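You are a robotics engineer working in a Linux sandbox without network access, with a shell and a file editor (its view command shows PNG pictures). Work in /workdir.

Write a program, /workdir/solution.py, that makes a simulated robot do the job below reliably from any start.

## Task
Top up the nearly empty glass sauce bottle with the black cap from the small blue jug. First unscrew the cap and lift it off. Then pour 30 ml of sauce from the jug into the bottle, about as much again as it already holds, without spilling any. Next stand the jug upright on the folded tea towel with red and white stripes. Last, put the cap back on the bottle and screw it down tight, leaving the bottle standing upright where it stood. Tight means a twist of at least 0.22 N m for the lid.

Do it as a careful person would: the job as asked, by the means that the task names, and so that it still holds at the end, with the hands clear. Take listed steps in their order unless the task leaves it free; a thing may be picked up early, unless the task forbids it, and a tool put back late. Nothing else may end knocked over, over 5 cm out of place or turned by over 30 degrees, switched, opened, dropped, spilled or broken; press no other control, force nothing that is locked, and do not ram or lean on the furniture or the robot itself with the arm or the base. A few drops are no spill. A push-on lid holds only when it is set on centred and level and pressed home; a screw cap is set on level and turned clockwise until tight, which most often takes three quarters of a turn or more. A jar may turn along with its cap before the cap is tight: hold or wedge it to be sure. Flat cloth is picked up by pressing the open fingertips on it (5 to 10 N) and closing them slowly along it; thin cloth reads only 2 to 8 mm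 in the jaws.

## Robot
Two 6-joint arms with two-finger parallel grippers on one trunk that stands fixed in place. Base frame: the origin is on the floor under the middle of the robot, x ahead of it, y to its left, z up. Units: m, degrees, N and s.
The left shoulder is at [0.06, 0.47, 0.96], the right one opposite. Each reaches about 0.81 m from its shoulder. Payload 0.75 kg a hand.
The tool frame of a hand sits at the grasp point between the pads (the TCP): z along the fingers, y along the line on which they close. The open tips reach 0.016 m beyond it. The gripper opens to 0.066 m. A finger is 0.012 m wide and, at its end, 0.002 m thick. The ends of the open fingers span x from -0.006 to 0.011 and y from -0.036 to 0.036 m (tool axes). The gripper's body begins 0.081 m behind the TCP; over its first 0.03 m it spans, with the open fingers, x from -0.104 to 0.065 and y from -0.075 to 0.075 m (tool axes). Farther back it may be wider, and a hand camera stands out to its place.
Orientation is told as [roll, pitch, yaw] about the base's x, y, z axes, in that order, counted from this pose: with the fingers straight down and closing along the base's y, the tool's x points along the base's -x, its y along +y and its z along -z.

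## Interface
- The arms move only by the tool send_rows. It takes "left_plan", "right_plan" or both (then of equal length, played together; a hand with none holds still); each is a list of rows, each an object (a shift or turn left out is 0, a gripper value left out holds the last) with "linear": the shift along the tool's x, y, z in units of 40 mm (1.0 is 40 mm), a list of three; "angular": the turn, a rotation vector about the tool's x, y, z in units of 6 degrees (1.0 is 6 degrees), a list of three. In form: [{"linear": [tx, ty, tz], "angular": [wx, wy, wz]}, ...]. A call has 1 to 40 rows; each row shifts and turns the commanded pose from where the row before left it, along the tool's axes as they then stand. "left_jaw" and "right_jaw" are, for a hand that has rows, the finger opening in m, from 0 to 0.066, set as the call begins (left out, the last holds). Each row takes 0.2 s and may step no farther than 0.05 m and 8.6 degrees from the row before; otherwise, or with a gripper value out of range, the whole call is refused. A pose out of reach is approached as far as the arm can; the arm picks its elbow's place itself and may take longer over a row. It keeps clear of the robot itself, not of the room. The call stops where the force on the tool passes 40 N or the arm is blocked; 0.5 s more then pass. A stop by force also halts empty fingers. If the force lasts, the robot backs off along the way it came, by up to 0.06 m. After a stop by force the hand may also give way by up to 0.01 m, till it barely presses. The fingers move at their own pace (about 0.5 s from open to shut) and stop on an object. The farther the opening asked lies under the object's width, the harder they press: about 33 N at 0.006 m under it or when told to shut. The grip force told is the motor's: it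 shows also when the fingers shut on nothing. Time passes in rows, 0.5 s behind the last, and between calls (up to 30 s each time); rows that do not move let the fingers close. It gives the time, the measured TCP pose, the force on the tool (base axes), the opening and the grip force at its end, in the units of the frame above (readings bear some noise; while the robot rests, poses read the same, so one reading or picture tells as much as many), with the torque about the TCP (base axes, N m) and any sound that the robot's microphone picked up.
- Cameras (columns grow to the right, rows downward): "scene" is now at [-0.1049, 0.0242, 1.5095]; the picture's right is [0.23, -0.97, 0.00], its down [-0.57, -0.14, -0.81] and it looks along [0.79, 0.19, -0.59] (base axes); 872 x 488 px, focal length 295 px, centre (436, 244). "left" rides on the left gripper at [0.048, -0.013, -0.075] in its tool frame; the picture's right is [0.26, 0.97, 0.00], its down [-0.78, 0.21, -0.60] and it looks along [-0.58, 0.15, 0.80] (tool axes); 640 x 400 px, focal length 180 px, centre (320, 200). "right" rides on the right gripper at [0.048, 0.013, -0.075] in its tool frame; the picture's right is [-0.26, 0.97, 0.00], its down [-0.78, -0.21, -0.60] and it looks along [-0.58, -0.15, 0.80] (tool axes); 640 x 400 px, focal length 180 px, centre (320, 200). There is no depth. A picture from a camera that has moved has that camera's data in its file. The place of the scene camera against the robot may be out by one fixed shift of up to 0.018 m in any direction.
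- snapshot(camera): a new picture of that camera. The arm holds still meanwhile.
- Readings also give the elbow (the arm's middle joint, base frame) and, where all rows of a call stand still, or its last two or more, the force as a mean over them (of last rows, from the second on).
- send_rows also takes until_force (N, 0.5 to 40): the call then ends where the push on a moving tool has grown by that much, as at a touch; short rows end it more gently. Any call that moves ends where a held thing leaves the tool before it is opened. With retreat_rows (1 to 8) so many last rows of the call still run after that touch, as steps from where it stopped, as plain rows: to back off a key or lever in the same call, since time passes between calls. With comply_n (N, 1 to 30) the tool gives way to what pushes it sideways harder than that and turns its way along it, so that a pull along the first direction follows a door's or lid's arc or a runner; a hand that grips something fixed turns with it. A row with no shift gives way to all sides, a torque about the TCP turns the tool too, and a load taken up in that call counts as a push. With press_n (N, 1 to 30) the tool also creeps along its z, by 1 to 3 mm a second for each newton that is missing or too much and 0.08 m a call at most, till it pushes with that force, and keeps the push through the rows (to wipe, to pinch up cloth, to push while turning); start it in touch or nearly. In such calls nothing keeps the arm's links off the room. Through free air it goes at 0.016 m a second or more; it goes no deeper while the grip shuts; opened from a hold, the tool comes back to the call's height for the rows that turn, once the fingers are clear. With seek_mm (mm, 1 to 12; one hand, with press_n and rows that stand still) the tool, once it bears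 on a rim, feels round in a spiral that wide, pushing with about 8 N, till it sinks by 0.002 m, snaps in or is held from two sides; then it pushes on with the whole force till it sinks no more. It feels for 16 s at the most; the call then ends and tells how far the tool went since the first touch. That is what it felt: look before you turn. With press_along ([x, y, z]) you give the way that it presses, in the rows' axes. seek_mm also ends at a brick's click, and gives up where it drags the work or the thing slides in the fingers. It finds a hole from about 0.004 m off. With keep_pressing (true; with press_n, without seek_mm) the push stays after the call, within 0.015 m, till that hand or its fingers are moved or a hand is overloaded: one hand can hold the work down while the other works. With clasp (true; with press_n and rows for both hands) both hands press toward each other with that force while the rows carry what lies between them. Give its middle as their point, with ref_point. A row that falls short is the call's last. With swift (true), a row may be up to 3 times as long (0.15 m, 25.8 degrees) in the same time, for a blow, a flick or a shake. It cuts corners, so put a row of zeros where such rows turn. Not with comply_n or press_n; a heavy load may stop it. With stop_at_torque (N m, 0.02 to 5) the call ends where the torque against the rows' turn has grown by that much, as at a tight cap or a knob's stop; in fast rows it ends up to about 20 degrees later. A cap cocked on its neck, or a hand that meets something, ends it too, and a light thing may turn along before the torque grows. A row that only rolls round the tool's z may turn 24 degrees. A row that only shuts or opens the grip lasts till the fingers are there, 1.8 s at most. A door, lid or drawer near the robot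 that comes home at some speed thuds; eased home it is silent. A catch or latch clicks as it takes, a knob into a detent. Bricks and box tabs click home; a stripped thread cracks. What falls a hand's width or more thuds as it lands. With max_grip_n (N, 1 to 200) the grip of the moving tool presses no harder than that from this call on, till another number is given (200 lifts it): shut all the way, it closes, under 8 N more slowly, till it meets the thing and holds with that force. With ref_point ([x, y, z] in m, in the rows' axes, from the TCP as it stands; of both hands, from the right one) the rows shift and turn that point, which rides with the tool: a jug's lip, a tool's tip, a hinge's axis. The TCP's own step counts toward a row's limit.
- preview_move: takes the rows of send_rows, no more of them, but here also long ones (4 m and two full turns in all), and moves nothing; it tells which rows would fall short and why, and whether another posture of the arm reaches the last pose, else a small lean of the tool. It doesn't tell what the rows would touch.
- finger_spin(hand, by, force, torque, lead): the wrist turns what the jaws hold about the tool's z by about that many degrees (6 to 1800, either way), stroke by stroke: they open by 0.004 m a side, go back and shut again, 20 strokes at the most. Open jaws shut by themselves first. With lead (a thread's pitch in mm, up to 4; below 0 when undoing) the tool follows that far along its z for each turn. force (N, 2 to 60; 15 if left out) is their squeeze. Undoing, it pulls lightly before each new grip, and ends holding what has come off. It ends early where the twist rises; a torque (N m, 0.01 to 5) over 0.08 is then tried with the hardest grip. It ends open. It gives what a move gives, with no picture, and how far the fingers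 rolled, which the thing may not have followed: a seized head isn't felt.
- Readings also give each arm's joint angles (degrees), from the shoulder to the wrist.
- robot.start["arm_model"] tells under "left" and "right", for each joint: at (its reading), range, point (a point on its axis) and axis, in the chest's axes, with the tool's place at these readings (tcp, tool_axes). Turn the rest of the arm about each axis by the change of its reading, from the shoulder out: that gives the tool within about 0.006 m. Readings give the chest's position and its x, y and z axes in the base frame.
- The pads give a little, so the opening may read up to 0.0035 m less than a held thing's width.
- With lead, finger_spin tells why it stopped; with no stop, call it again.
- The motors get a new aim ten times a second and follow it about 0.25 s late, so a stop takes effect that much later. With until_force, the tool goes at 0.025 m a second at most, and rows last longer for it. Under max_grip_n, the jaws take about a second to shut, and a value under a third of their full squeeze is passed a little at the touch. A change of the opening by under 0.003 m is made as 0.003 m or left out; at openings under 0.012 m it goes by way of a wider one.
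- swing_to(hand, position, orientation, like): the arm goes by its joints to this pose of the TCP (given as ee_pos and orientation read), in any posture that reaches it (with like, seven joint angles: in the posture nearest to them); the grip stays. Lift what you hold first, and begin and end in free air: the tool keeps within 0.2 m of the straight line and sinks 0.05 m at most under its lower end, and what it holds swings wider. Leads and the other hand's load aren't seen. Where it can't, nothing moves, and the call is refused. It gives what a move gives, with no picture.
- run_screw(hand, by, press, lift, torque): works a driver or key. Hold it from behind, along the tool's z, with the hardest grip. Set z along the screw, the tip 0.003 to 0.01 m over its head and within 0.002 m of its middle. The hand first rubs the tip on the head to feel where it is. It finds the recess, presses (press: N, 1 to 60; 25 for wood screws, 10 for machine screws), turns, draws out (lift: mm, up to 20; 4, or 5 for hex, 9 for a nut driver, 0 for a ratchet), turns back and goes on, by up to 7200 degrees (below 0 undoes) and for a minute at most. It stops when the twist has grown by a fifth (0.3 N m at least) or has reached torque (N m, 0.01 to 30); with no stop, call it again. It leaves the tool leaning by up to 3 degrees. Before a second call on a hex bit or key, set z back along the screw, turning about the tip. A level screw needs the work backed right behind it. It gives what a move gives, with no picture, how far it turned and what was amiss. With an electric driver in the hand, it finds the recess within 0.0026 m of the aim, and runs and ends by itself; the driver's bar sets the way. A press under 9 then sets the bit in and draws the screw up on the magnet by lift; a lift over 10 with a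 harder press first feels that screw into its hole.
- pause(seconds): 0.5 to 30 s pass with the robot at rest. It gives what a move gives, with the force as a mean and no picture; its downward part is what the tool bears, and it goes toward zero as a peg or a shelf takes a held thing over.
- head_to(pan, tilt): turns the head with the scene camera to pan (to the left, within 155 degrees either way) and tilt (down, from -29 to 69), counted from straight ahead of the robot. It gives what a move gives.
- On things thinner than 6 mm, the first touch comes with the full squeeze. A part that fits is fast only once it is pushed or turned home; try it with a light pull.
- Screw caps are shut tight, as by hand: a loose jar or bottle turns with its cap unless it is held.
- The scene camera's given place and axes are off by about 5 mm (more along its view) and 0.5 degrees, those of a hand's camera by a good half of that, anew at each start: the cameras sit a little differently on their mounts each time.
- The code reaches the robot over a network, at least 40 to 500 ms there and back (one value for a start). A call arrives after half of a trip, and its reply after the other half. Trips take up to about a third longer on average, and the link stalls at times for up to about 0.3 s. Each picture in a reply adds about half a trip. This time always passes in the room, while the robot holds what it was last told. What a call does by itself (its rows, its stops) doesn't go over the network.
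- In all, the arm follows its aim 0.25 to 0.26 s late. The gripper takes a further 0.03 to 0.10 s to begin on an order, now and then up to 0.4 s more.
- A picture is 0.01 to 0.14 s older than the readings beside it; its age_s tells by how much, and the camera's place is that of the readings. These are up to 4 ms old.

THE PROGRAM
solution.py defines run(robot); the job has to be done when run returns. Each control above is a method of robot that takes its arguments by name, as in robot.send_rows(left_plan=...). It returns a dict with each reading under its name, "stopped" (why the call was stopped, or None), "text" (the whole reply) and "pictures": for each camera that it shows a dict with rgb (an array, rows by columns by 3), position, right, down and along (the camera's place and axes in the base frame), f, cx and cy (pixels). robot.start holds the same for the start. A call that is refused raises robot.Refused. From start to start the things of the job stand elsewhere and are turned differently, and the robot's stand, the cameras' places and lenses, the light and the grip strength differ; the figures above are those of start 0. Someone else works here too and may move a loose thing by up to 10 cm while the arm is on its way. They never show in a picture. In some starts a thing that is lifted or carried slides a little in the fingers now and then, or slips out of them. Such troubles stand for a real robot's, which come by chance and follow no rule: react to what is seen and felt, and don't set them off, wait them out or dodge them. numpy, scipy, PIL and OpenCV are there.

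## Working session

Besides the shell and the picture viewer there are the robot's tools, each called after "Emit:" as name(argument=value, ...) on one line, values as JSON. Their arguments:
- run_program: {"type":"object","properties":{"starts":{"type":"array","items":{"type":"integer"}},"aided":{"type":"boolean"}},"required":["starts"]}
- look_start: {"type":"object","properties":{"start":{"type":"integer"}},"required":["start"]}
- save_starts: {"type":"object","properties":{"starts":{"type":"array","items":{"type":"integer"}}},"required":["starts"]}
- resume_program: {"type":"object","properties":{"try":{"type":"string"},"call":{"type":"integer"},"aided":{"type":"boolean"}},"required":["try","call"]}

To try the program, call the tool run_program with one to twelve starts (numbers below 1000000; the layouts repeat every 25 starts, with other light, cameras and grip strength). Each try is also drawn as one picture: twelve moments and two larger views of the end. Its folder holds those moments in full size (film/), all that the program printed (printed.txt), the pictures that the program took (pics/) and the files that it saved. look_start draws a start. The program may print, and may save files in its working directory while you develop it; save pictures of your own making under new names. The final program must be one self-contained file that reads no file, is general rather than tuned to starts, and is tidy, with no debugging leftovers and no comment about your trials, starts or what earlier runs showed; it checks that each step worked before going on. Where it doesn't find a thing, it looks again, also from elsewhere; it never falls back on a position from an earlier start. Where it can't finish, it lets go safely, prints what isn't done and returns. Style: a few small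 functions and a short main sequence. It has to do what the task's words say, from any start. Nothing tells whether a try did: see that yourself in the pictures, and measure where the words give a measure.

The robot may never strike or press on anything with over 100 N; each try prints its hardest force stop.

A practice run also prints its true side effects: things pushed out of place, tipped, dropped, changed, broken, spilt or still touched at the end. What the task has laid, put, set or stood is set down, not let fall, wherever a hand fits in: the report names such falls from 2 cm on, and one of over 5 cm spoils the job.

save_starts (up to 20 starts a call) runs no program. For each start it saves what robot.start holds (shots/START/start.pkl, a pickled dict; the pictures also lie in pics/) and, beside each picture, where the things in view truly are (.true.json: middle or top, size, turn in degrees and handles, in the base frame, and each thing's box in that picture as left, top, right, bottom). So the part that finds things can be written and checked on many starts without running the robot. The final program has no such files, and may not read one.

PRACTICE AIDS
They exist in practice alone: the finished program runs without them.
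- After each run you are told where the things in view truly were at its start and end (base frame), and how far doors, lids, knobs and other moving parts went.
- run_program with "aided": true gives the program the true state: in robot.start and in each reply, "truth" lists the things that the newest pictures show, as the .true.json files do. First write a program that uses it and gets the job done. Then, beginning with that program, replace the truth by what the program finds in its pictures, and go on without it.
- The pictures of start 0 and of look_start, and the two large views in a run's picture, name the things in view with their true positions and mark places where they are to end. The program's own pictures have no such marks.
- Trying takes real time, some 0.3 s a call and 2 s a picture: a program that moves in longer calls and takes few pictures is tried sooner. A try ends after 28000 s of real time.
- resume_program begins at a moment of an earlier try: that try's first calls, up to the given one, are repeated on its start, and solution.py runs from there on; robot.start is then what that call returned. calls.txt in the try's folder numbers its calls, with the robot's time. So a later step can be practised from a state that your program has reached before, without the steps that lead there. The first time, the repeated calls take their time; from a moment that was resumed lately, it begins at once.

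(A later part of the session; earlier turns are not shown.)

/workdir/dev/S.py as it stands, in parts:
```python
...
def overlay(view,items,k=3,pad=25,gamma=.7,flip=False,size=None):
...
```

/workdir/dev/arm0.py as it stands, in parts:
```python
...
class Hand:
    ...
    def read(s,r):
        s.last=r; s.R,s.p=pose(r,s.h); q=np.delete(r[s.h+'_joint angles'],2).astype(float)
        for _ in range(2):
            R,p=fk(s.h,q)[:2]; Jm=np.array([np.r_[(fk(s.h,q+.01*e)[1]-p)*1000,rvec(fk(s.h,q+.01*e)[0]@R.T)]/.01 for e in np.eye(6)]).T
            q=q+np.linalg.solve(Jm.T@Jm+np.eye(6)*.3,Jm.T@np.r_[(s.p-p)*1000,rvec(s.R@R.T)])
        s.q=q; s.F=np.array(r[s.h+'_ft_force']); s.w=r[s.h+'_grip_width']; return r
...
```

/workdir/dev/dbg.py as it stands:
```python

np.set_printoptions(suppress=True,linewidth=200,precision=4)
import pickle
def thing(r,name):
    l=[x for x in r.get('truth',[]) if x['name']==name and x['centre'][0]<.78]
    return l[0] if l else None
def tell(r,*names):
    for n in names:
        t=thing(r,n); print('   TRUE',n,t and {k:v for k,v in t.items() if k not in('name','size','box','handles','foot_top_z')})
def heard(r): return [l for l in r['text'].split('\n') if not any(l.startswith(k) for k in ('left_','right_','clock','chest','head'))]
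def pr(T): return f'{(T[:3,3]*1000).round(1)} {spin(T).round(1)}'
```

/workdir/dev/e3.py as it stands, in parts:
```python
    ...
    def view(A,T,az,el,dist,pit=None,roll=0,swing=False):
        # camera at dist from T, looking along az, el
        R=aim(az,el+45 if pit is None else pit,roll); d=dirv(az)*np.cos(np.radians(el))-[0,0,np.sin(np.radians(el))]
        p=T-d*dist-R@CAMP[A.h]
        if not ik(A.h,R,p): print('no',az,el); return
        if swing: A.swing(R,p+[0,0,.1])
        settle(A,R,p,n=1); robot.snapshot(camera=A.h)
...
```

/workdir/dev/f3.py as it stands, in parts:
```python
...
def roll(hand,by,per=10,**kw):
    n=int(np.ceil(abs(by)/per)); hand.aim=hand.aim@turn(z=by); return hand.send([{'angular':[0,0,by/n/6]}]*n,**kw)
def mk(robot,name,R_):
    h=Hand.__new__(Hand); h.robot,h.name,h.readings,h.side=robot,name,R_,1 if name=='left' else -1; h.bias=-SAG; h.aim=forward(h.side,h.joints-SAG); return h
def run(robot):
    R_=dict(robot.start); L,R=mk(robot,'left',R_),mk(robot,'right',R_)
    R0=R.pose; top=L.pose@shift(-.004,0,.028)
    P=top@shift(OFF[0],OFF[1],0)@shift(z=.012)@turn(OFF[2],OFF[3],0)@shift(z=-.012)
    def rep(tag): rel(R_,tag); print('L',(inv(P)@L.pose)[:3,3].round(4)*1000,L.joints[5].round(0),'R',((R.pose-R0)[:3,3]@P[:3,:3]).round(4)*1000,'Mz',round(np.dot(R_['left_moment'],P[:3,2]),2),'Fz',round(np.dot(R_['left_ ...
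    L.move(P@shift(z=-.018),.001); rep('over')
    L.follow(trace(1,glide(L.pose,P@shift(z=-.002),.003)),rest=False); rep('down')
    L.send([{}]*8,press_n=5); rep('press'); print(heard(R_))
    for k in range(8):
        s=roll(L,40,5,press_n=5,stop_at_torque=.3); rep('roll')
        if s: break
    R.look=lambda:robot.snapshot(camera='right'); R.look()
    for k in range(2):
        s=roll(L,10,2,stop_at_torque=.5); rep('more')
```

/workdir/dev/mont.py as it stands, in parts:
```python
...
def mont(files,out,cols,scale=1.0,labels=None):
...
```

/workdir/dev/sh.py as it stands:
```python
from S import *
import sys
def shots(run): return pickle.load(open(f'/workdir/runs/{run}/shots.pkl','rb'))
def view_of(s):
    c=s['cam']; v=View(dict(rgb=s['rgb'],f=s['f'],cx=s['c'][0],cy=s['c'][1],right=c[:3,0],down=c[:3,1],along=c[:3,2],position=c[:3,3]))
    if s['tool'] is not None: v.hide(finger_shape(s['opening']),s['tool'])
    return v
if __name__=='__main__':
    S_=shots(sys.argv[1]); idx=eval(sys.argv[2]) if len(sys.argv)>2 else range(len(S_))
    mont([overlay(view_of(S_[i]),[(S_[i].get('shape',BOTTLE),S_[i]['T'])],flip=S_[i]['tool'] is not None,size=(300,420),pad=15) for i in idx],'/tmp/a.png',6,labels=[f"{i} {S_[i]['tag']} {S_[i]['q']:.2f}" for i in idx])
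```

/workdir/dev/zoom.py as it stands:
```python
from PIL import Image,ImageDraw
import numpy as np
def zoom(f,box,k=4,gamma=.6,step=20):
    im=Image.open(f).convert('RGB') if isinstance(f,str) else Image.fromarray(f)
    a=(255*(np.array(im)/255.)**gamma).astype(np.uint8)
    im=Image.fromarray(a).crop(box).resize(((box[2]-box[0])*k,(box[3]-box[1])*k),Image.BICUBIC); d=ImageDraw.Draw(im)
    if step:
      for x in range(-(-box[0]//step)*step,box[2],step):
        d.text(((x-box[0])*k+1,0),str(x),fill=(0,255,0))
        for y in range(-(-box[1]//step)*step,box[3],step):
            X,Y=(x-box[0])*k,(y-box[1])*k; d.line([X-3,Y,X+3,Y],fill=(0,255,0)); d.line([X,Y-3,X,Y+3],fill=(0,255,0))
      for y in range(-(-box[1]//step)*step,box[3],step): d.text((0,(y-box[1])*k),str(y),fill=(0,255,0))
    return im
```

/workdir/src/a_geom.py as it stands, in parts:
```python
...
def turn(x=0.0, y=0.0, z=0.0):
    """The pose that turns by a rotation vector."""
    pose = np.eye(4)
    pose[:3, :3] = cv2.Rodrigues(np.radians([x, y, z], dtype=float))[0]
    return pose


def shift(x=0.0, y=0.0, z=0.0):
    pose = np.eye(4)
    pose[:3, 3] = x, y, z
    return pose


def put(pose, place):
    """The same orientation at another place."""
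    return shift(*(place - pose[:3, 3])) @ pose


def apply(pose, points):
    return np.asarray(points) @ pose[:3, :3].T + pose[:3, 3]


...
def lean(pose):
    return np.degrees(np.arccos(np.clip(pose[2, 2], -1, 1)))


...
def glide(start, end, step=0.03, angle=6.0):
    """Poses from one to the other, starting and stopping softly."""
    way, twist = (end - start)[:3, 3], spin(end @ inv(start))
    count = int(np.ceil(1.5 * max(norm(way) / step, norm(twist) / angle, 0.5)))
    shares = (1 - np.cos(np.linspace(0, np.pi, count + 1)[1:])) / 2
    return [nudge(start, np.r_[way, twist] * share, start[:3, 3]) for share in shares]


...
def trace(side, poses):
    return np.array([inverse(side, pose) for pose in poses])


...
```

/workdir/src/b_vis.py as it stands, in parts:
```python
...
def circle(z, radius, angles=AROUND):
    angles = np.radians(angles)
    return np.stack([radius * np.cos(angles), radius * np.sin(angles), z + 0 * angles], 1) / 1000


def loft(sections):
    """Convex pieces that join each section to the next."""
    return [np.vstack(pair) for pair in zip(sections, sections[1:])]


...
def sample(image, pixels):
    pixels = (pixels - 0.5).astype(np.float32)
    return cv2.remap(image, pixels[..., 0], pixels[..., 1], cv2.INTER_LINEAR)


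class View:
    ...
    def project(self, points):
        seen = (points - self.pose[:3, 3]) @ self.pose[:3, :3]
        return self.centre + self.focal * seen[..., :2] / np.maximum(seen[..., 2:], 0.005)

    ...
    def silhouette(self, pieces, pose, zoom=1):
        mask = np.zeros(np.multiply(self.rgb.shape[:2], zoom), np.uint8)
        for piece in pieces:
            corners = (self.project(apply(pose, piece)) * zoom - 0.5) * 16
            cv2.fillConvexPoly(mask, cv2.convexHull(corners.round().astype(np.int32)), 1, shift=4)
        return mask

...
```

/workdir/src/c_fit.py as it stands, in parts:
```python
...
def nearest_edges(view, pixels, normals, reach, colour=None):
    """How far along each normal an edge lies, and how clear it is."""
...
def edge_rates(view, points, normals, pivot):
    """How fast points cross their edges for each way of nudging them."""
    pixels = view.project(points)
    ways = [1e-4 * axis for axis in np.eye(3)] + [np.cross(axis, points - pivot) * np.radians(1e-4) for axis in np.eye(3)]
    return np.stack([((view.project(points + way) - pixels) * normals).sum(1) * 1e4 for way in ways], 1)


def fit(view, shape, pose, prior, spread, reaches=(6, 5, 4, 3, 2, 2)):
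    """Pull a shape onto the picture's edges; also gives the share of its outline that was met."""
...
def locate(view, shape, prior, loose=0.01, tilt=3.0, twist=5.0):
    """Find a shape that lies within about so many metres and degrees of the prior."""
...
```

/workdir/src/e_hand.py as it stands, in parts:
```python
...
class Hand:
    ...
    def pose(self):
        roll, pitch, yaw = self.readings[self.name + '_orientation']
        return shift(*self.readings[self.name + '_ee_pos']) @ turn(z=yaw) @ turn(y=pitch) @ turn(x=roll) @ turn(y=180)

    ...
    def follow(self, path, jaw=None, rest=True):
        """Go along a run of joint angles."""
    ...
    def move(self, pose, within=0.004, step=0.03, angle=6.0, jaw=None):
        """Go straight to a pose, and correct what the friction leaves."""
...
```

Emit:
run_program(starts=[12], aided=true)

```text
start 12: the program ran to its end; ended at 330 s after 137 calls; force stops 0; side effects: bottle was pushed out of place; bottle is still touched; picture: runs/017_start12/film.png
truly, at the start (base frame, m): hot sauce bottle middle [0.402, 0.006, 0.999], turned -4.0 degrees; cream jug middle [0.482, 0.174, 0.965], turned 180.0 degrees; folded tea towel middle [0.354, -0.166, 0.923], turned -152.0 degrees; lid middle [0.402, 0.006, 1.078], turned -4.0 degrees; empty seltzer can middle [0.368, 0.435, 0.976], turned -90.0 degrees; empty seltzer can middle [0.368, 0.52, 0.976], turned -90.0 degrees; empty seltzer can middle [0.368, 0.35, 0.976], turned -90.0 degrees; date stamp middle [0.378, 0.234, 0.954], turned -90.0 degrees; can crusher ram middle [0.628, 0.4, 1.134], slid to -0.0 (shut 0.0, open 0.126); label card middle [0.538, 0.264, 0.916], turned 0.0 degrees; can crusher lever middle [0.675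, 0.356, 1.301], turned to -0.0 degrees (shut 0.0, open 115.0); dirty plate middle [0.458, 0.78, 0.927], turned 180.0 degrees
truly, at the end (base frame, m): hot sauce bottle middle [0.28, 0.069, 1.113], turned -12.0 degrees; cream jug middle [0.482, 0.174, 0.965], turned 180.0 degrees; folded tea towel middle [0.354, -0.166, 0.923], turned -152.0 degrees; lid middle [0.257, 0.116, 1.192], turned -65.0 degrees; date stamp middle [0.378, 0.234, 0.954], turned -90.0 degrees; empty seltzer can middle [0.368, 0.35, 0.976], turned -90.0 degrees; label card middle [0.538, 0.264, 0.916], turned 0.0 degrees; empty seltzer can middle [0.368, 0.435, 0.976], turned -90.0 degrees; returns cupboard drawer middle [0.489, 0.12, 0.751], slid to 0.0 (shut 0.0, open 0.42); empty carton middle [0.7, 0.0, 1.032], turned -90.0 degrees
truly, parts that move: can crusher ram slides from 0 (shut) to 126 (open) mm: -0 at the start, -0 to -0 on the way, -0 at the end; can crusher lever turns from 0 (shut) to 115 (open) degrees: -0 at the start, -0 to -0 on the way, -0 at the end; returns cupboard drawer slides from 0 (shut) to 420 (open) mm: 0 at the start, 0 to 0 on the way, 0 at the end
pick left q 0.34 moved [-5.  -4.2  3. ] [ 0.  -2.1  5.5]
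pick left q 0.37 moved [-2.3  0.2 -0.3] [-0.4 -0.3 -1. ]
grip 0.0232
take right q 0.34 moved [ 4.8 -3.8  8.6] [0.7 1.8 5.8]
take right q 0.27 moved [ 2.8 -0.1 -2.5] [ 0.2  0.6 -4.3]
grip 0.0406
held right q 0.17 moved [1.2 1.5 5. ] [-1.3  1.6 -2.2]
H [ 69.7   4.7 -10.8] [-129.4  -17.2  114.3]
tilted right q 0.15 moved [ 2.7  5.9 -2. ] [-1.1 -0.1 -1.5]
H [69.2  3.4 -8.3] [-127.5  -18.7  115.6]
cap left q 0.2 moved [-3.2 -8.6 -2. ] [1.7 1.4 4. ]
cap left q 0.18 moved [-1.2 -1.6 -2.7] [ 0.6 -3.6  0.4]
cap left q 0.21 moved [-1.1 -0.6  1. ] [ 0.1 -0.8 -0.6]
at left q 0.2 moved [-1.2  0.1  0.4] [ 0.2 -0.3 -0.5]
cap in tool [ 0.5 -0.1  3.4] [155.7  90.3   0.1] [  65.   -7.   77.   -7.   79. -155.]
grip 0.028
   lid-bottle 79.5 yaw 0.0 tilts 30 30 [0.279, 0.078, 1.114] F [1.9, -4.3, 5.2] [1.4, 2.6, 0.3] M [0.23, 0.14, 0.03] 0.028 []
None [ 65.  -7.  77.  -7.  79. 164.] [ 0.5 -0.1 -1. ] [-0 [ 2.4 -1.2 -0.1] [-0.1  0.2 -0.2]
   lid-bottle 83.2 yaw -45.0 tilts 30 30 [0.28, 0.077, 1.113] F [-2.1, 1.5, -0.7] [-0.2, 0.3, 0.2] M [0.04, -0.06, 0.03] 0.028 []
   lid-bottle 107.2 yaw -55.0 tilts 30 30 [0.28, 0.077, 1.114] F [1.6, -2.9, 3.8] [0.8, 1.0, -0.1] M [0.35, 0.29, 0.02] 0.028 []
(0, 0, 0, 12) (3,-1,105)t30,38 down (5,-2,92)t31,38 slide (2,-1,90)t30,38 level (-0,-1,92)t31,32
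(0, 3, 0, 12) (4,3,105)t30,38 down (5,1,91)t31,38 slide (2,1,91)t30,38 level (2,4,92)t30,31
(0, -3, 0, 12) (3,-3,106)t29,37 down (5,-4,92)t30,38 slide (5,-4,93)t29,38 level (-0,-1,92)t28,31
(3, 0, 0, 12) (7,-3,106)t28,38 down (9,-3,91)t28,38 slide (7,-2,91)t27,38 level (5,-1,92)t27,32
(-3, 0, 0, 12) (0,-4,106)t27,38 down (0,-4,93)t27,38 slide (-1,-4,94)t27,38 level (-3,-2,91)t26,32
(2, 2, 3, 12) (6,-3,109)t25,37 down (8,-4,93)t25,38 slide (5,-4,93)t25,38 level (3,-3,92)t24,31
(-2, -2, -3, 12) (2,-7,102)t24,38 down (3,-8,93)t24,38 slide (3,-9,92)t24,38 level (-1,-5,92)t22,32
(0, 4, 0, 18) (4,-2,108)t22,42 down (6,-3,92)t21,42 slide (3,-4,92)t20,43 level (-3,-3,83)t19,30
(0, -4, 0, 18) (4,-11,104)t19,42 down (4,-12,84)t19,42 slide (-5,-11,81)t19,42 level (-4,-10,77)t19,30
(3, 3, 0, 18) (6,-9,99)t18,42 down (5,-10,77)t18,42 slide (-4,-8,79)t18,43 level (-3,-7,72)t18,30
(-3, -3, 0, 18) (1,-13,93)t19,42 down (-0,-13,73)t19,42 slide (-7,-12,70)t19,42 level (-6,-10,67)t19,30
```

```bash
cd /workdir/dev; ls ../runs/017_start12/pics | grep png | tail -4; python - <<'E'
from sh import *
from zoom import zoom
ims=[]
for f,box in (('014_start12/pics/063_left',(250,130,390,270)),('014_start12/pics/069_left',(250,130,390,270)),('014_start12/pics/073_left',(250,100,390,240)),('014_start15/pics/072_left',(250,130,390,270)),
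   ('014_start12/pics/062_right',(300,240,440,380)),('014_start12/pics/068_right',(300,240,440,380)),('014_start12/pics/075_right',(300,240,440,380)),('014_start15/pics/071_right',(300,240,440,380))):
    ims.append(zoom(f'../runs/{f}.png',box,3,.6,0).rotate(180))
mont(ims,'/tmp/a.png',4)
E
```

```text
051_left.png
056_left.png
059_right.png
061_left.pngTraceback (most recent call last):
  File "<stdin>", line 6, in <module>
  File "/workdir/dev/zoom.py", line 4, in zoom
    im=Image.open(f).convert('RGB') if isinstance(f,str) else Image.fromarray(f)
       ~~~~~~~~~~^^^
    fp = builtins.open(filename, "rb")
FileNotFoundError: [Errno 2] No such file or directory: '../runs/014_start12/pics/063_left.png'
```

View /tmp/a.png

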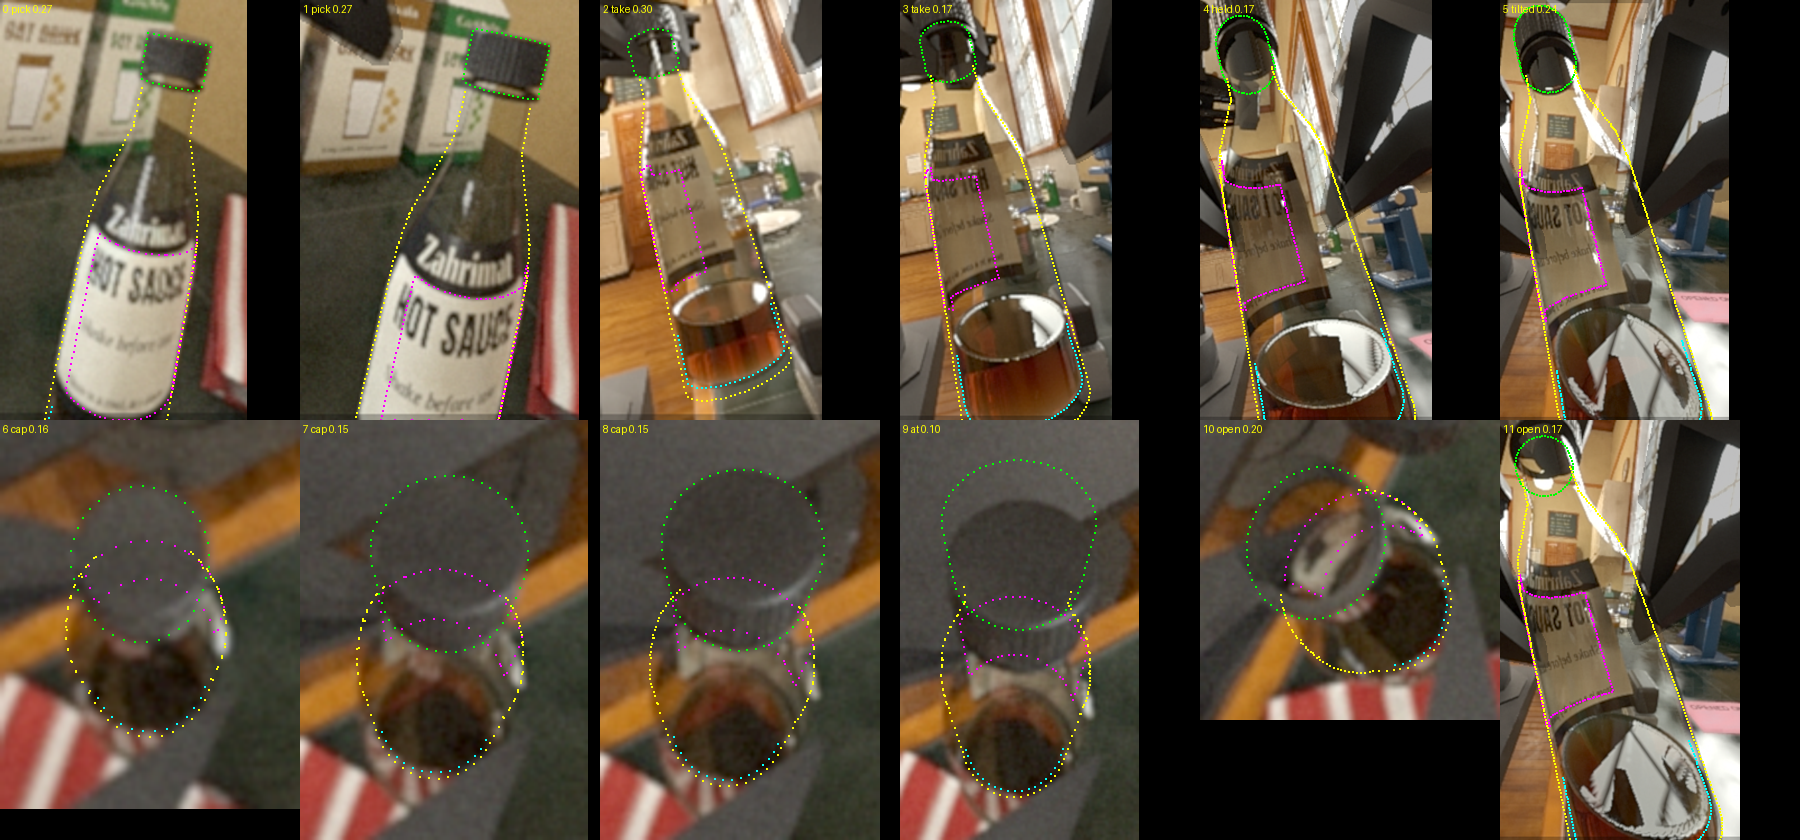

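```bash
cd /workdir/dev; python - <<'E'
from sh import *
from zoom import zoom
ims=[]
for f,box in (('014_start12/pics/066_left',(250,130,390,270)),('014_start12/pics/072_left',(250,130,390,270)),('014_start12/pics/075_left',(250,100,390,240)),('014_start15/pics/069_left',(250,130,390,270)),
   ('014_start12/pics/065_right',(240,260,380,400)),('014_start12/pics/071_right',(240,260,380,400)),('014_start12/pics/077_right',(240,260,380,400)),('014_start15/pics/068_right',(240,260,380,400))):
    ims.append(zoom(f'../runs/{f}.png',box,3,.6,0).rotate(180))
mont(ims,'/tmp/a.png',4)
E
```

```text
(no output)
```

View /tmp/a.png

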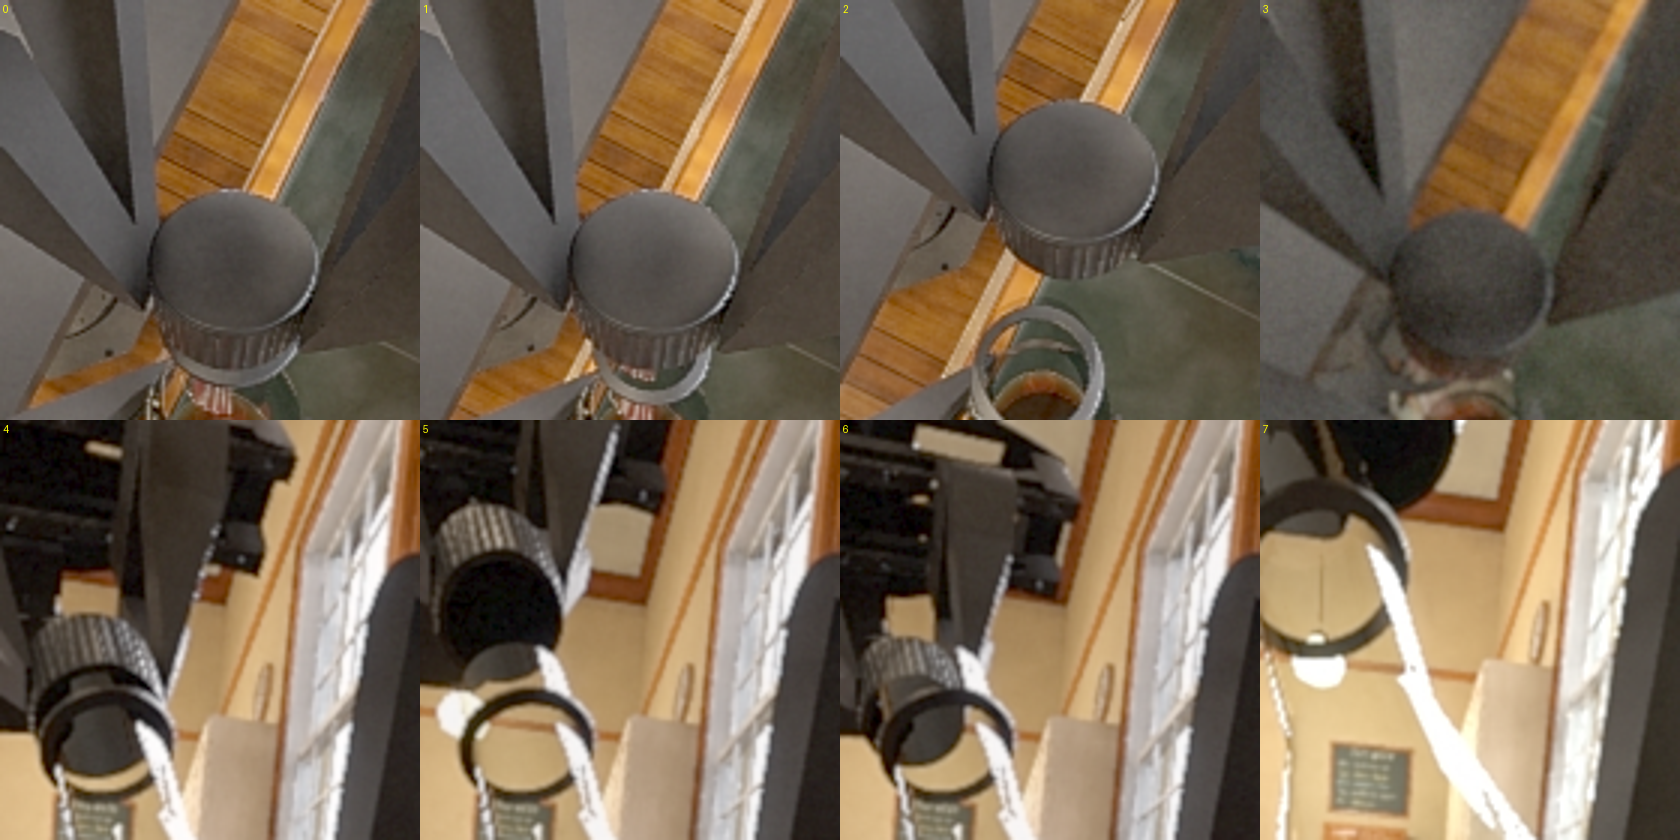

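```bash
cd /workdir; sed -n 36,50p runs/017_start12/calls.txt; python - <<'E'
s=open('dev/f3.py').read()
s=s[:s.index('def run(')]+'''def run(robot):
    R_=dict(robot.start); L,R=mk(robot,'left',R_),mk(robot,'right',R_)
    L1=L.pose; R1=R.pose
    roll(L,20); top=L1@shift(z=-.0095)@turn(z=20)
    def d():
        b,l=thing(R_,'hot sauce bottle'),thing(R_,'lid'); v=np.subtract(l['centre'],b['centre'])@top[:3,:3]*1000
        m=R.pose@inv(R1)@top; r=apply(inv(m)@L.pose,[0,0,.0205])*1000-[0,0,20.5]
        return f"true({v[0]:.0f},{v[1]:.0f},{-v[2]:.0f}) t{b['tilt']},{l['tilt']} read{r.round(1)}"
    L.move(top@shift(z=-.005),.001)
    for ox,oy in TRIALS:
        P=R.pose@inv(R1)@top@shift(ox/1000,oy/1000,0)
        L.move(P@shift(z=-.004),.001); out=[(ox,oy),d()]
        L.follow(trace(1,glide(L.pose,P@shift(z=.005),.003)),rest=False); out+=['down',d()]
        print(*out); L.follow(trace(1,glide(L.pose,L.pose@shift(z=-.009),.003)))
'''
open('dev/f6.py','w').write(s)
E
(cat src/a_geom.py src/b_vis.py src/c_fit.py src/e_hand.py dev/dbg.py; echo "TRIALS=[(0,0),(1,0),(0,1),(-1,0),(0,-1),(0,0),(2,0),(0,2),(-2,0),(0,-2),(0,0),(1.5,1.5),(-1.5,1.5),(-1.5,-1.5),(1.5,-1.5),(0,0),(3,0),(0,3),(-3,0),(0,-3),(0,0)]"; cat dev/f6.py) > solution.py
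```

```text
36 80.3 s snapshot
37 83.2 s send_rows
38 84.9 s send_rows
39 85.1 s snapshot
40 87.2 s send_rows
41 94.3 s send_rows
42 95.2 s send_rows
43 95.4 s snapshot
44 97.4 s send_rows
45 99.1 s send_rows
46 99.3 s snapshot
47 99.6 s snapshot
48 101.4 s send_rows
49 103.1 s send_rows
50 105.4 s send_rows
```

```bash
cd /workdir; sed -i 's/    roll(L,20); top=/    L.move(L1@shift(z=-.015),.001); roll(L,20); top=/' solution.py dev/f6.py
```

```text
(no output)
```

Emit:
resume_program(try="017_start12", call=41, aided=true)

```text
start 12: the program ran to its end; ended at 294 s after 107 calls; force stops 0; side effects: bottle was pushed out of place; bottle is still touched; picture: runs/018_start12/film.png
truly, at the start (base frame, m): hot sauce bottle middle [0.402, 0.006, 0.999], turned -4.0 degrees; cream jug middle [0.482, 0.174, 0.965], turned 180.0 degrees; folded tea towel middle [0.354, -0.166, 0.923], turned -152.0 degrees; lid middle [0.402, 0.006, 1.078], turned -4.0 degrees; empty seltzer can middle [0.368, 0.435, 0.976], turned -90.0 degrees; empty seltzer can middle [0.368, 0.52, 0.976], turned -90.0 degrees; empty seltzer can middle [0.368, 0.35, 0.976], turned -90.0 degrees; date stamp middle [0.378, 0.234, 0.954], turned -90.0 degrees; can crusher ram middle [0.628, 0.4, 1.134], slid to -0.0 (shut 0.0, open 0.126); label card middle [0.538, 0.264, 0.916], turned 0.0 degrees; can crusher lever middle [0.675, 0.356, 1.301], turned to -0.0 degrees (shut 0.0, open 115.0); dirty plate middle [0.458, 0.78, 0.927], turned 180.0 degrees
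truly, at the end (base frame, m): hot sauce bottle middle [0.28, 0.074, 1.114], turned -12.0 degrees; cream jug middle [0.482, 0.174, 0.965], turned 180.0 degrees; folded tea towel middle [0.354, -0.166, 0.923], turned -152.0 degrees; lid middle [0.251, 0.117, 1.2], turned -77.0 degrees; date stamp middle [0.378, 0.234, 0.954], turned -90.0 degrees; empty seltzer can middle [0.368, 0.35, 0.976], turned -90.0 degrees; label card middle [0.538, 0.264, 0.916], turned 0.0 degrees; empty seltzer can middle [0.368, 0.435, 0.976], turned -90.0 degrees; returns cupboard drawer middle [0.489, 0.12, 0.751], slid to 0.0 (shut 0.0, open 0.42); empty carton middle [0.7, 0.0, 1.032], turned -90.0 degrees
truly, parts that move: can crusher ram slides from 0 (shut) to 126 (open) mm: -0 at the start, -0 to -0 on the way, -0 at the end; can crusher lever turns from 0 (shut) to 115 (open) degrees: -0 at the start, -0 to -0 on the way, -0 at the end; returns cupboard drawer slides from 0 (shut) to 420 (open) mm: 0 at the start, 0 to 0 on the way, 0 at the end
(0, 0) true(-0,-2,95) t30,30 read[-0.7  0.  -3.2] down true(-0,-1,92) t30,30 read[0.3 0.5 0.3]
(1, 0) true(0,-3,96) t30,30 read[ 0.5 -0.4 -3.6] down true(-0,-3,85) t30,30 read[ 0.6 -0.3  7.7]
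(0, 1) true(1,-2,97) t30,30 read[ 0.4 -0.1 -4.1] down true(-1,-1,92) t30,31 read[0.4 1.  0.3]
(-1, 0) true(-2,-3,95) t30,30 read[-1.5 -0.8 -2.9] down true(-2,-2,91) t30,31 read[-1.4  0.3  0.5]
(0, -1) true(-1,-4,96) t29,30 read[-0.6 -0.6 -3.6] down true(-1,-3,91) t29,30 read[-0.  -1.4  0.9]
(0, 0) true(-1,-3,96) t29,30 read[ 0.2 -0.6 -4.2] down true(-1,-3,91) t29,31 read[ 0.6 -0.4  0.9]
(2, 0) true(-0,-3,98) t29,30 read[ 1.2 -0.8 -5.9] down true(0,-2,91) t28,30 read[1.6 0.1 1.1]
(0, 2) true(-1,-1,96) t28,30 read[ 0.1  1.8 -3.7] down true(-2,1,93) t29,30 read[-1.3  3.2  0.4]
(-2, 0) true(-4,-2,95) t28,30 read[-2.3  0.1 -3.4] down true(-4,-2,92) t29,30 read[-3.   0.9  0.6]
(0, -2) true(-1,-3,93) t28,30 read[-0.4 -1.  -0.2] down true(-1,-4,92) t28,31 read[ 1.2 -1.3  0.8]
(0, 0) true(-1,-3,96) t28,30 read[ 0.5 -0.5 -3.6] down true(-1,-1,91) t28,31 read[1.1 0.1 1. ]
(1.5, 1.5) true(-2,-2,95) t28,30 read[-0.   1.  -2.2] down true(-2,-2,91) t28,31 read[0.4 0.4 1.1]
(-1.5, 1.5) true(-4,-1,96) t27,30 read[-2.   1.3 -4. ] down true(-3,-1,92) t28,30 read[-1.   2.   0.7]
(-1.5, -1.5) true(-5,-4,95) t27,30 read[-3.  -1.7 -2.8] down true(-4,-3,91) t27,31 read[-1.1 -2.2  1. ]
(1.5, -1.5) true(-1,-4,96) t27,30 read[ 0.8 -1.8 -3.8] down true(-2,-2,92) t27,30 read[ 1.  -1.   1.3]
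(0, 0) true(-4,-3,96) t27,30 read[-0.8 -0.2 -4.1] down true(-3,-3,91) t27,31 read[ 0.  -0.8  0.9]
(3, 0) true(-1,-2,97) t26,30 read[ 2.7  0.2 -3.7] down true(-0,-1,92) t26,31 read[3.  0.5 1. ]
(0, 3) true(-3,1,95) t26,30 read[-0.3  2.5 -2.4] down true(-2,2,92) t26,31 read[0.8 3.  1.3]
(-3, 0) true(-6,-1,96) t26,30 read[-2.9  1.5 -2.6] down true(-7,0,93) t26,30 read[-3.6  1.9  1.1]
(0, -3) true(-3,-5,96) t25,30 read[-0.2 -3.5 -3.4] down true(-2,-5,92) t25,30 read[ 0.8 -2.8  1.7]
(0, 0) true(-4,-2,97) t25,30 read[-0.5  0.1 -3.5] down true(-3,-1,92) t25,30 read[0.9 0.5 1.8]
```

```bash
cd /workdir; python - <<'E'
s=open('dev/f3.py').read()
s=s[:s.index('def run(')]+'''def run(robot):
    R_=dict(robot.start); L,R=mk(robot,'left',R_),mk(robot,'right',R_)
    L1=L.pose; R1=R.pose
    L.move(L1@shift(z=-.025),.001); roll(L,20)
    up=-L1[:3,2]; x=np.array([0,0,-1.]); x=x-up*(x@up); x/=norm(x); M0=np.eye(4); M0[:3,:3]=np.array([x,np.cross(up,x),up]).T; M0[:3,3]=apply(L1,[0,0,.0205-.0095])
    C=inv(M0@shift(z=-.0095))@L1@turn(z=20)
    def d():
        b,l=thing(R_,'hot sauce bottle'),thing(R_,'lid'); v=np.subtract(l['centre'],b['centre'])@M0[:3,:3]*1000
        r=(inv(R.pose@inv(R1)@M0)@L.pose@inv(C))[:3,3]*1000
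        return f"({v[0]:.0f},{v[1]:.0f},{v[2]:.0f})t{b['tilt']},{l['tilt']} r({r[0]:.0f},{r[1]:.0f},{r[2]:.1f})"
    def go(*keys,rest=False):
        P=[L.pose]+[M@shift(dx/1000,0,h/1000)@turn(y=a)@C for dx,h,a in keys]
        L.follow(trace(1,[p for a,b in zip(P,P[1:]) for p in glide(a,b,.002,2)]),rest=rest); return d()
    Mb=M0
    for ox,oy,al in TRIALS:
        R.move(R1,.002); M=Mb@shift(ox/1000,oy/1000,0)
        L.move(M@shift(.005,0,.012)@turn(y=al)@C,.001); out=[(ox,oy,al),d()]
        out+=['down',go((5,-6,al))]; h=(inv(M)@L.pose@inv(C))[2,3]*1000
        out+=['up',go((5,h+2,al)),'slide',go((-6,h+1.5,al)),'level',go((-5,h-4,0)),'press',go((-1,h-10,0))]
        print(*out,flush=True)
        b,l=thing(R_,'hot sauce bottle'),thing(R_,'lid')
        if norm(np.subtract(l['centre'],b['centre']))<.086: Mb=put(Mb,apply(L.pose,[0,0,.011])-(R.pose-R1)[:3,3]); print('SEATED')
        L.follow(trace(1,glide(L.pose,L.pose@shift(z=-.025),.005)))
'''
open('dev/f7.py','w').write(s)
E
(cat src/a_geom.py src/b_vis.py src/c_fit.py src/e_hand.py dev/dbg.py; echo "TRIALS=[(0,0,22),(0,2,22),(0,-2,22),(3,0,22),(-3,0,22),(0,4,22),(0,-4,22),(2,3,22),(-2,-3,22)]"; cat dev/f7.py) > solution.py
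```

```text
(no output)
```

Emit:
resume_program(try="017_start12", call=41, aided=true)

```text
start 12: the program ran to its end; ended at 326 s after 98 calls; force stops 0; side effects: bottle was pushed out of place; bottle is still touched; picture: runs/019_start12/film.png
truly, at the start (base frame, m): hot sauce bottle middle [0.402, 0.006, 0.999], turned -4.0 degrees; cream jug middle [0.482, 0.174, 0.965], turned 180.0 degrees; folded tea towel middle [0.354, -0.166, 0.923], turned -152.0 degrees; lid middle [0.402, 0.006, 1.078], turned -4.0 degrees; empty seltzer can middle [0.368, 0.435, 0.976], turned -90.0 degrees; empty seltzer can middle [0.368, 0.52, 0.976], turned -90.0 degrees; empty seltzer can middle [0.368, 0.35, 0.976], turned -90.0 degrees; date stamp middle [0.378, 0.234, 0.954], turned -90.0 degrees; can crusher ram middle [0.628, 0.4, 1.134], slid to -0.0 (shut 0.0, open 0.126); label card middle [0.538, 0.264, 0.916], turned 0.0 degrees; can crusher lever middle [0.675, 0.356, 1.301], turned to -0.0 degrees (shut 0.0, open 115.0); dirty plate middle [0.458, 0.78, 0.927], turned 180.0 degrees
truly, at the end (base frame, m): hot sauce bottle middle [0.283, 0.063, 1.113], turned -13.0 degrees; cream jug middle [0.482, 0.174, 0.965], turned 180.0 degrees; folded tea towel middle [0.354, -0.166, 0.923], turned -152.0 degrees; lid middle [0.268, 0.091, 1.174], turned -77.0 degrees; date stamp middle [0.378, 0.234, 0.954], turned -90.0 degrees; empty seltzer can middle [0.368, 0.35, 0.976], turned -90.0 degrees; label card middle [0.538, 0.264, 0.916], turned 0.0 degrees; empty seltzer can middle [0.368, 0.435, 0.976], turned -90.0 degrees; returns cupboard drawer middle [0.489, 0.12, 0.751], slid to 0.0 (shut 0.0, open 0.42); empty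 carton middle [0.7, 0.0, 1.032], turned -90.0 degrees
truly, parts that move: can crusher ram slides from 0 (shut) to 126 (open) mm: -0 at the start, -0 to -0 on the way, -0 at the end; can crusher lever turns from 0 (shut) to 115 (open) degrees: -0 at the start, -0 to -0 on the way, -0 at the end; returns cupboard drawer slides from 0 (shut) to 420 (open) mm: 0 at the start, 0 to 0 on the way, 0 at the end
(0, 0, 22) (7,-4,102)t30,52 r(5,0,11.7) down (8,-2,88)t30,53 r(5,2,-0.3) up (8,-3,90)t30,52 r(5,1,1.0) slide (-1,-1,86)t29,52 r(-3,3,-3.0) level (-6,-0,83)t27,27 r(-5,4,-10.8) press (-4,-0,82)t28,28 r(-4,3,-10.3)
SEATED
(0, 2, 22) (5,0,101)t29,49 r(1,4,11.9) down (5,0,90)t29,50 r(0,4,-0.4) up (4,-0,96)t29,50 r(-1,3,5.6) slide (-4,2,90)t27,49 r(-8,7,0.6) level (-9,3,87)t27,28 r(-8,6,-6.1) press (-6,2,83)t27,27 r(-5,4,-10.4)
SEATED
(0, -2, 22) (5,-2,95)t28,48 r(1,2,5.0) down (6,0,90)t27,49 r(1,5,-0.0) up (5,-1,92)t27,49 r(1,4,1.4) slide (-3,2,91)t24,49 r(-8,8,-0.2) level (-8,3,91)t23,27 r(-10,7,-3.3) press (-6,2,91)t24,28 r(-9,6,-2.8)
(3, 0, 22) (9,0,100)t23,48 r(3,5,8.7) down (9,2,88)t23,49 r(3,7,-1.8) up (10,-0,91)t23,49 r(3,5,-0.1) slide (-1,2,90)t21,49 r(-7,8,-2.0) level (-4,3,91)t20,28 r(-8,8,-3.5) press (-2,2,91)t21,29 r(-6,7,-3.3)
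(-3, 0, 22) (4,-2,103)t20,49 r(-4,5,10.3) down (3,-3,85)t20,49 r(-4,3,-7.3) up (3,-3,88)t20,49 r(-4,4,-3.6) slide (-7,-4,86)t18,49 r(-15,4,-6.7) level (-11,-3,85)t18,27 r(-16,4,-13.1) press (-6,-2,77)t18,27 r(-10,5,-19.5)
SEATED
(0, 4, 22) (6,2,93)t18,49 r(-3,10,-1.3) down (5,-1,72)t18,49 r(-4,7,-21.6) up (6,1,73)t18,49 r(-3,9,-21.3) slide (-5,-0,72)t18,48 r(-15,9,-23.0) level (-8,2,70)t19,27 r(-15,9,-29.0) press (-3,3,64)t19,27 r(-10,11,-35.1)
SEATED
(0, -4, 22) (7,-2,81)t19,49 r(-5,8,-14.4) down (7,-2,60)t19,49 r(-4,8,-35.7) up (7,-3,62)t19,49 r(-4,8,-35.0) slide (-4,-2,60)t19,49 r(-15,8,-37.2) level (-7,-1,58)t20,27 r(-15,8,-42.4) press (-4,-1,53)t20,27 r(-11,8,-47.0)
SEATED
(2, 3, 22) (6,-0,73)t20,50 r(-5,11,-24.1) down (7,-1,53)t20,49 r(-4,11,-43.5) up (6,-1,56)t20,50 r(-5,10,-41.0) slide (-5,-1,55)t20,50 r(-16,11,-42.2) level (-7,-1,56)t20,28 r(-14,8,-44.1) press (-3,-1,51)t20,28 r(-10,9,-48.2)
SEATED
(-2, -3, 22) (6,-3,68)t20,49 r(-5,7,-28.8) down (5,-5,50)t20,49 r(-5,6,-46.8) up (5,-6,53)t20,49 r(-6,5,-44.2) slide (-6,-5,50)t20,49 r(-17,6,-46.5) level (-8,-6,51)t20,28 r(-16,2,-49.4) press (-4,-7,48)t20,28 r(-12,2,-52.9)
SEATED
```

```bash
cd /workdir/dev; cat > bund.py <<'E'
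from sh import *
NAMES='ringlo ringhi ringR ringr capr caplo half palelo palehi labR bandlo bandhi bandR sauceR saucelo level gz1 gz2 gr2 gz3 gr3 neck foot topR'.split()
P0=np.array([150.3,152,14.6,12.5,15,155,76,37,91,24.2,32,102,22,22.3,4,24,90,105,21,132,13,12.6,0.5,14.4])
def shape(p,kind,up=(0,0,1)):
    d=dict(zip(NAMES,p)); A=np.arange(-180,181,15.)
    ring=loft(np.stack([circle(z,r,A) for z in (d['ringlo'],d['ringhi']) for r in (d['ringR'],d['ringr'])],1))
    cap=loft([circle(d['caplo'],d['capr']),circle(170.3,d['capr']),circle(171,d['topR'])])
    arc=np.linspace(-d['half'],d['half'],14)
    pale=loft(np.stack([circle(d['palelo'],d['labR'],arc),circle(d['palehi'],d['labR'],arc)],1))
    whole=loft(np.stack([circle(d['bandlo'],d['labR'],arc),circle(d['palehi'],d['labR'],arc),circle(d['bandhi'],d['bandR'],arc)],1))
    top=circle(d['level'],d['sauceR']); top[:,2]-=(top[:,:2]@np.array(up)[:2])/up[2]
    sauce=loft([circle(d['saucelo'],d['sauceR']),top])
    glass=loft([circle(z,r) for z,r in ((d['foot'],24),(d['gz1'],24),(d['gz2'],d['gr2']),(d['gz3'],d['gr3']),(150,d['neck']))])
    S=[(ring+(cap if kind!='open' else []),'black',1,1),(sauce,'amber',1,1),([top],None,.6,1),(glass,None,.5,.148)]
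    if kind=='top': S+=[([circle(171,d['topR'])],None,1,1)]
    else: S+=[(pale,'pale',1,1),(whole,None,.6,1)]
    return S
def outl(view,part,dparts,pose,gap):
    pieces,_,_,highest=part; pts,nr=[],[]
    for i,piece in enumerate(pieces):
        full=np.hstack([piece]+[dp[0][i]-piece for dp in dparts]); pixels=view.project(apply(pose,piece))
        hull=cv2.convexHull(pixels.astype(np.float32),returnPoints=False)[:,0]; sides=pixels[np.roll(hull,-1)]-pixels[hull]; ln=norm(sides,axis=1)+1e-9; ends=np.cumsum(ln)
        at=np.arange(gap/2,min(ends[-1],2000),gap); k=np.searchsorted(ends,at); b=((ends[k]-at)/ln[k])[:,None]
        pts.append(full[hull[k]]*b+full[np.roll(hull,-1)[k]]*(1-b)); nr.append(sides[k,::-1]*[1,-1]/ln[k,None])
    pts,nr=np.vstack(pts),np.vstack(nr); beyond=view.project(apply(pose,pts[:,:3]))+.8*nr
    keep=(sample(view.silhouette(pieces,pose,2),2*beyond[None])[0]==0)&(pts[:,2]<highest); return pts[keep],nr[keep]
if __name__=='__main__':
    D=[]
    for run,idx in (('013_start0',[0,1,2,3,6,7,8,9,10,12,13,14]),('014_start12',[0,1,2,3,4,5,6,7,8,11]),('013_start7',[0,1,2,6,7,8]),('017_start12',[0,1,2,3])):
        S_=shots(run)
        for i in idx: s=S_[i]; D.append([view_of(s),s['T'],'top' if s['tag'] in('cap',) else 'open' if s['tag']=='open' else 'side',s['tag']])
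    p=P0.copy(); K=len(p)
    up=lambda d:(d[1][2,:3] if lean(d[1])>15 else (0,0,1))
    for d in D: d[1]=locate(d[0],shape(p,d[2],up(d)),d[1],.003,2,15)[0]
    for it,reach in enumerate((3,3,2.5,2,2,2,1.5,1.5)):
        Hs=np.eye(K)*.3; g=-.3*(p-P0); Q=[]
        for d in D:
            v=d[0]; S=shape(p,d[2],up(d)); d[1],q=fit(v,S,d[1],d[1],[.01]*3+[5,5,20],(reach,reach)); T=d[1]; Q.append(q)
            dS=[shape(p+.1*e,d[2],up(d)) for e in np.eye(K)]; Js,gs,ws=[],[],[]
            for j,part in enumerate(S):
                pts,nr=outl(v,part,[x[j] for x in dS],T,1.5)
                if len(pts)<4: continue
                X=apply(T,pts[:,:3]); px=v.project(X); gap,cl=nearest_edges(v,px,nr,reach,part[1])
                Jp=np.stack([((v.project(apply(T,pts[:,:3]+pts[:,3+3*k:6+3*k]))-px)*nr).sum(1)*10 for k in range(K)],1)
                Js.append(np.hstack([edge_rates(v,X,nr,apply(T,[0,0,.07])),Jp])); gs.append(gap); ws.append(cl*part[2]/(1+(gap/.7)**2))
            J,gp,w=np.vstack(Js),np.hstack(gs),np.hstack(ws); H=J.T@(w[:,None]*J); b=J.T@(w*gp); Hi=inv(H[:6,:6]+np.diag([1e3]*3+[.01]*3))
            Hs+=H[6:,6:]-H[6:,:6]@Hi@H[:6,6:]; g+=b[6:]-H[6:,:6]@Hi@b[:6]
        p=p+1.5*np.linalg.solve(Hs,g); print(it,np.mean(Q).round(3),p.round(1))
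    print(dict(zip(NAMES,p.round(2).tolist()))); pickle.dump((p,[(d[1],d[2]) for d in D]),open('/tmp/bund.pkl','wb'))
    mont([overlay(D[i][0],[(shape(p,D[i][2],up(D[i])),D[i][1])],flip=True,size=(300,520),pad=10) for i in (0,2,4,6,8,10,12,13,14,17,19,21)],'/tmp/a.png',6)
E
time python bund.py
```

```text
0 0.322 [150.3 152.1  14.6  12.5  14.8 155.6  75.9  37.1  90.5  24.2  31.8 102.1  21.8  22.2   4.1  23.9  88.9 106.2  20.7 133.3  12.4  12.5   0.5  14.5]
1 0.329 [150.4 152.1  14.6  12.3  14.7 155.7  75.8  37.2  90.4  24.2  31.7 102.3  21.6  22.1   4.1  23.8  87.9 107.1  20.4 134.1  12.   12.5   0.7  14.4]
2 0.34 [150.5 152.1  14.6  12.2  14.6 155.8  75.9  37.3  90.5  24.2  31.7 102.5  21.6  22.    4.2  23.8  86.9 107.6  20.2 134.2  11.9  12.5   0.7  14.3]
3 0.349 [150.5 152.1  14.5  12.2  14.6 155.8  75.9  37.3  90.5  24.1  31.7 102.6  21.6  22.    4.1  23.8  86.4 108.   20.1 134.1  11.9  12.5   0.8  14.3]
4 0.35 [150.5 152.1  14.5  12.1  14.6 155.8  76.   37.4  90.5  24.1  31.7 102.7  21.6  22.    4.1  23.7  85.6 108.5  20.  134.   11.9  12.4   0.8  14.3]
5 0.351 [150.5 152.2  14.5  12.1  14.6 155.8  76.1  37.4  90.5  24.1  31.7 102.9  21.6  22.    4.1  23.8  84.8 109.   19.9 134.   11.9  12.4   0.9  14.3]
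6 0.354 [150.5 152.1  14.5  12.   14.6 155.8  76.3  37.5  90.6  24.1  31.8 103.1  21.5  22.    4.1  23.8  84.3 109.4  19.8 133.9  11.9  12.3   0.9  14.3]
7 0.355 [150.5 152.1  14.5  12.   14.6 155.8  76.5  37.5  90.6  24.1  31.8 103.4  21.4  21.9   4.1  23.8  83.8 109.7  19.8 133.8  11.9  12.2   0.9  14.2]
{'ringlo': 150.52, 'ringhi': 152.13, 'ringR': 14.48, 'ringr': 12.02, 'capr': 14.61, 'caplo': 155.82, 'half': 76.5, 'palelo': 37.55, 'palehi': 90.6, 'labR': 24.08, 'bandlo': 31.84, 'bandhi': 103.36, 'bandR': 21.4, 'sauceR': 21.95, 'saucelo': 4.12, 'level': 23.82, 'gz1': 83.75, 'gz2': 109.66, 'gr2': 19.8, 'gz3': 133.8, 'gr3': 11.88, 'neck': 12.23, 'foot': 0.88, 'topR': 14.24}
real	0m57.167s
user	1m11.472s
sys	0m1.211s
```

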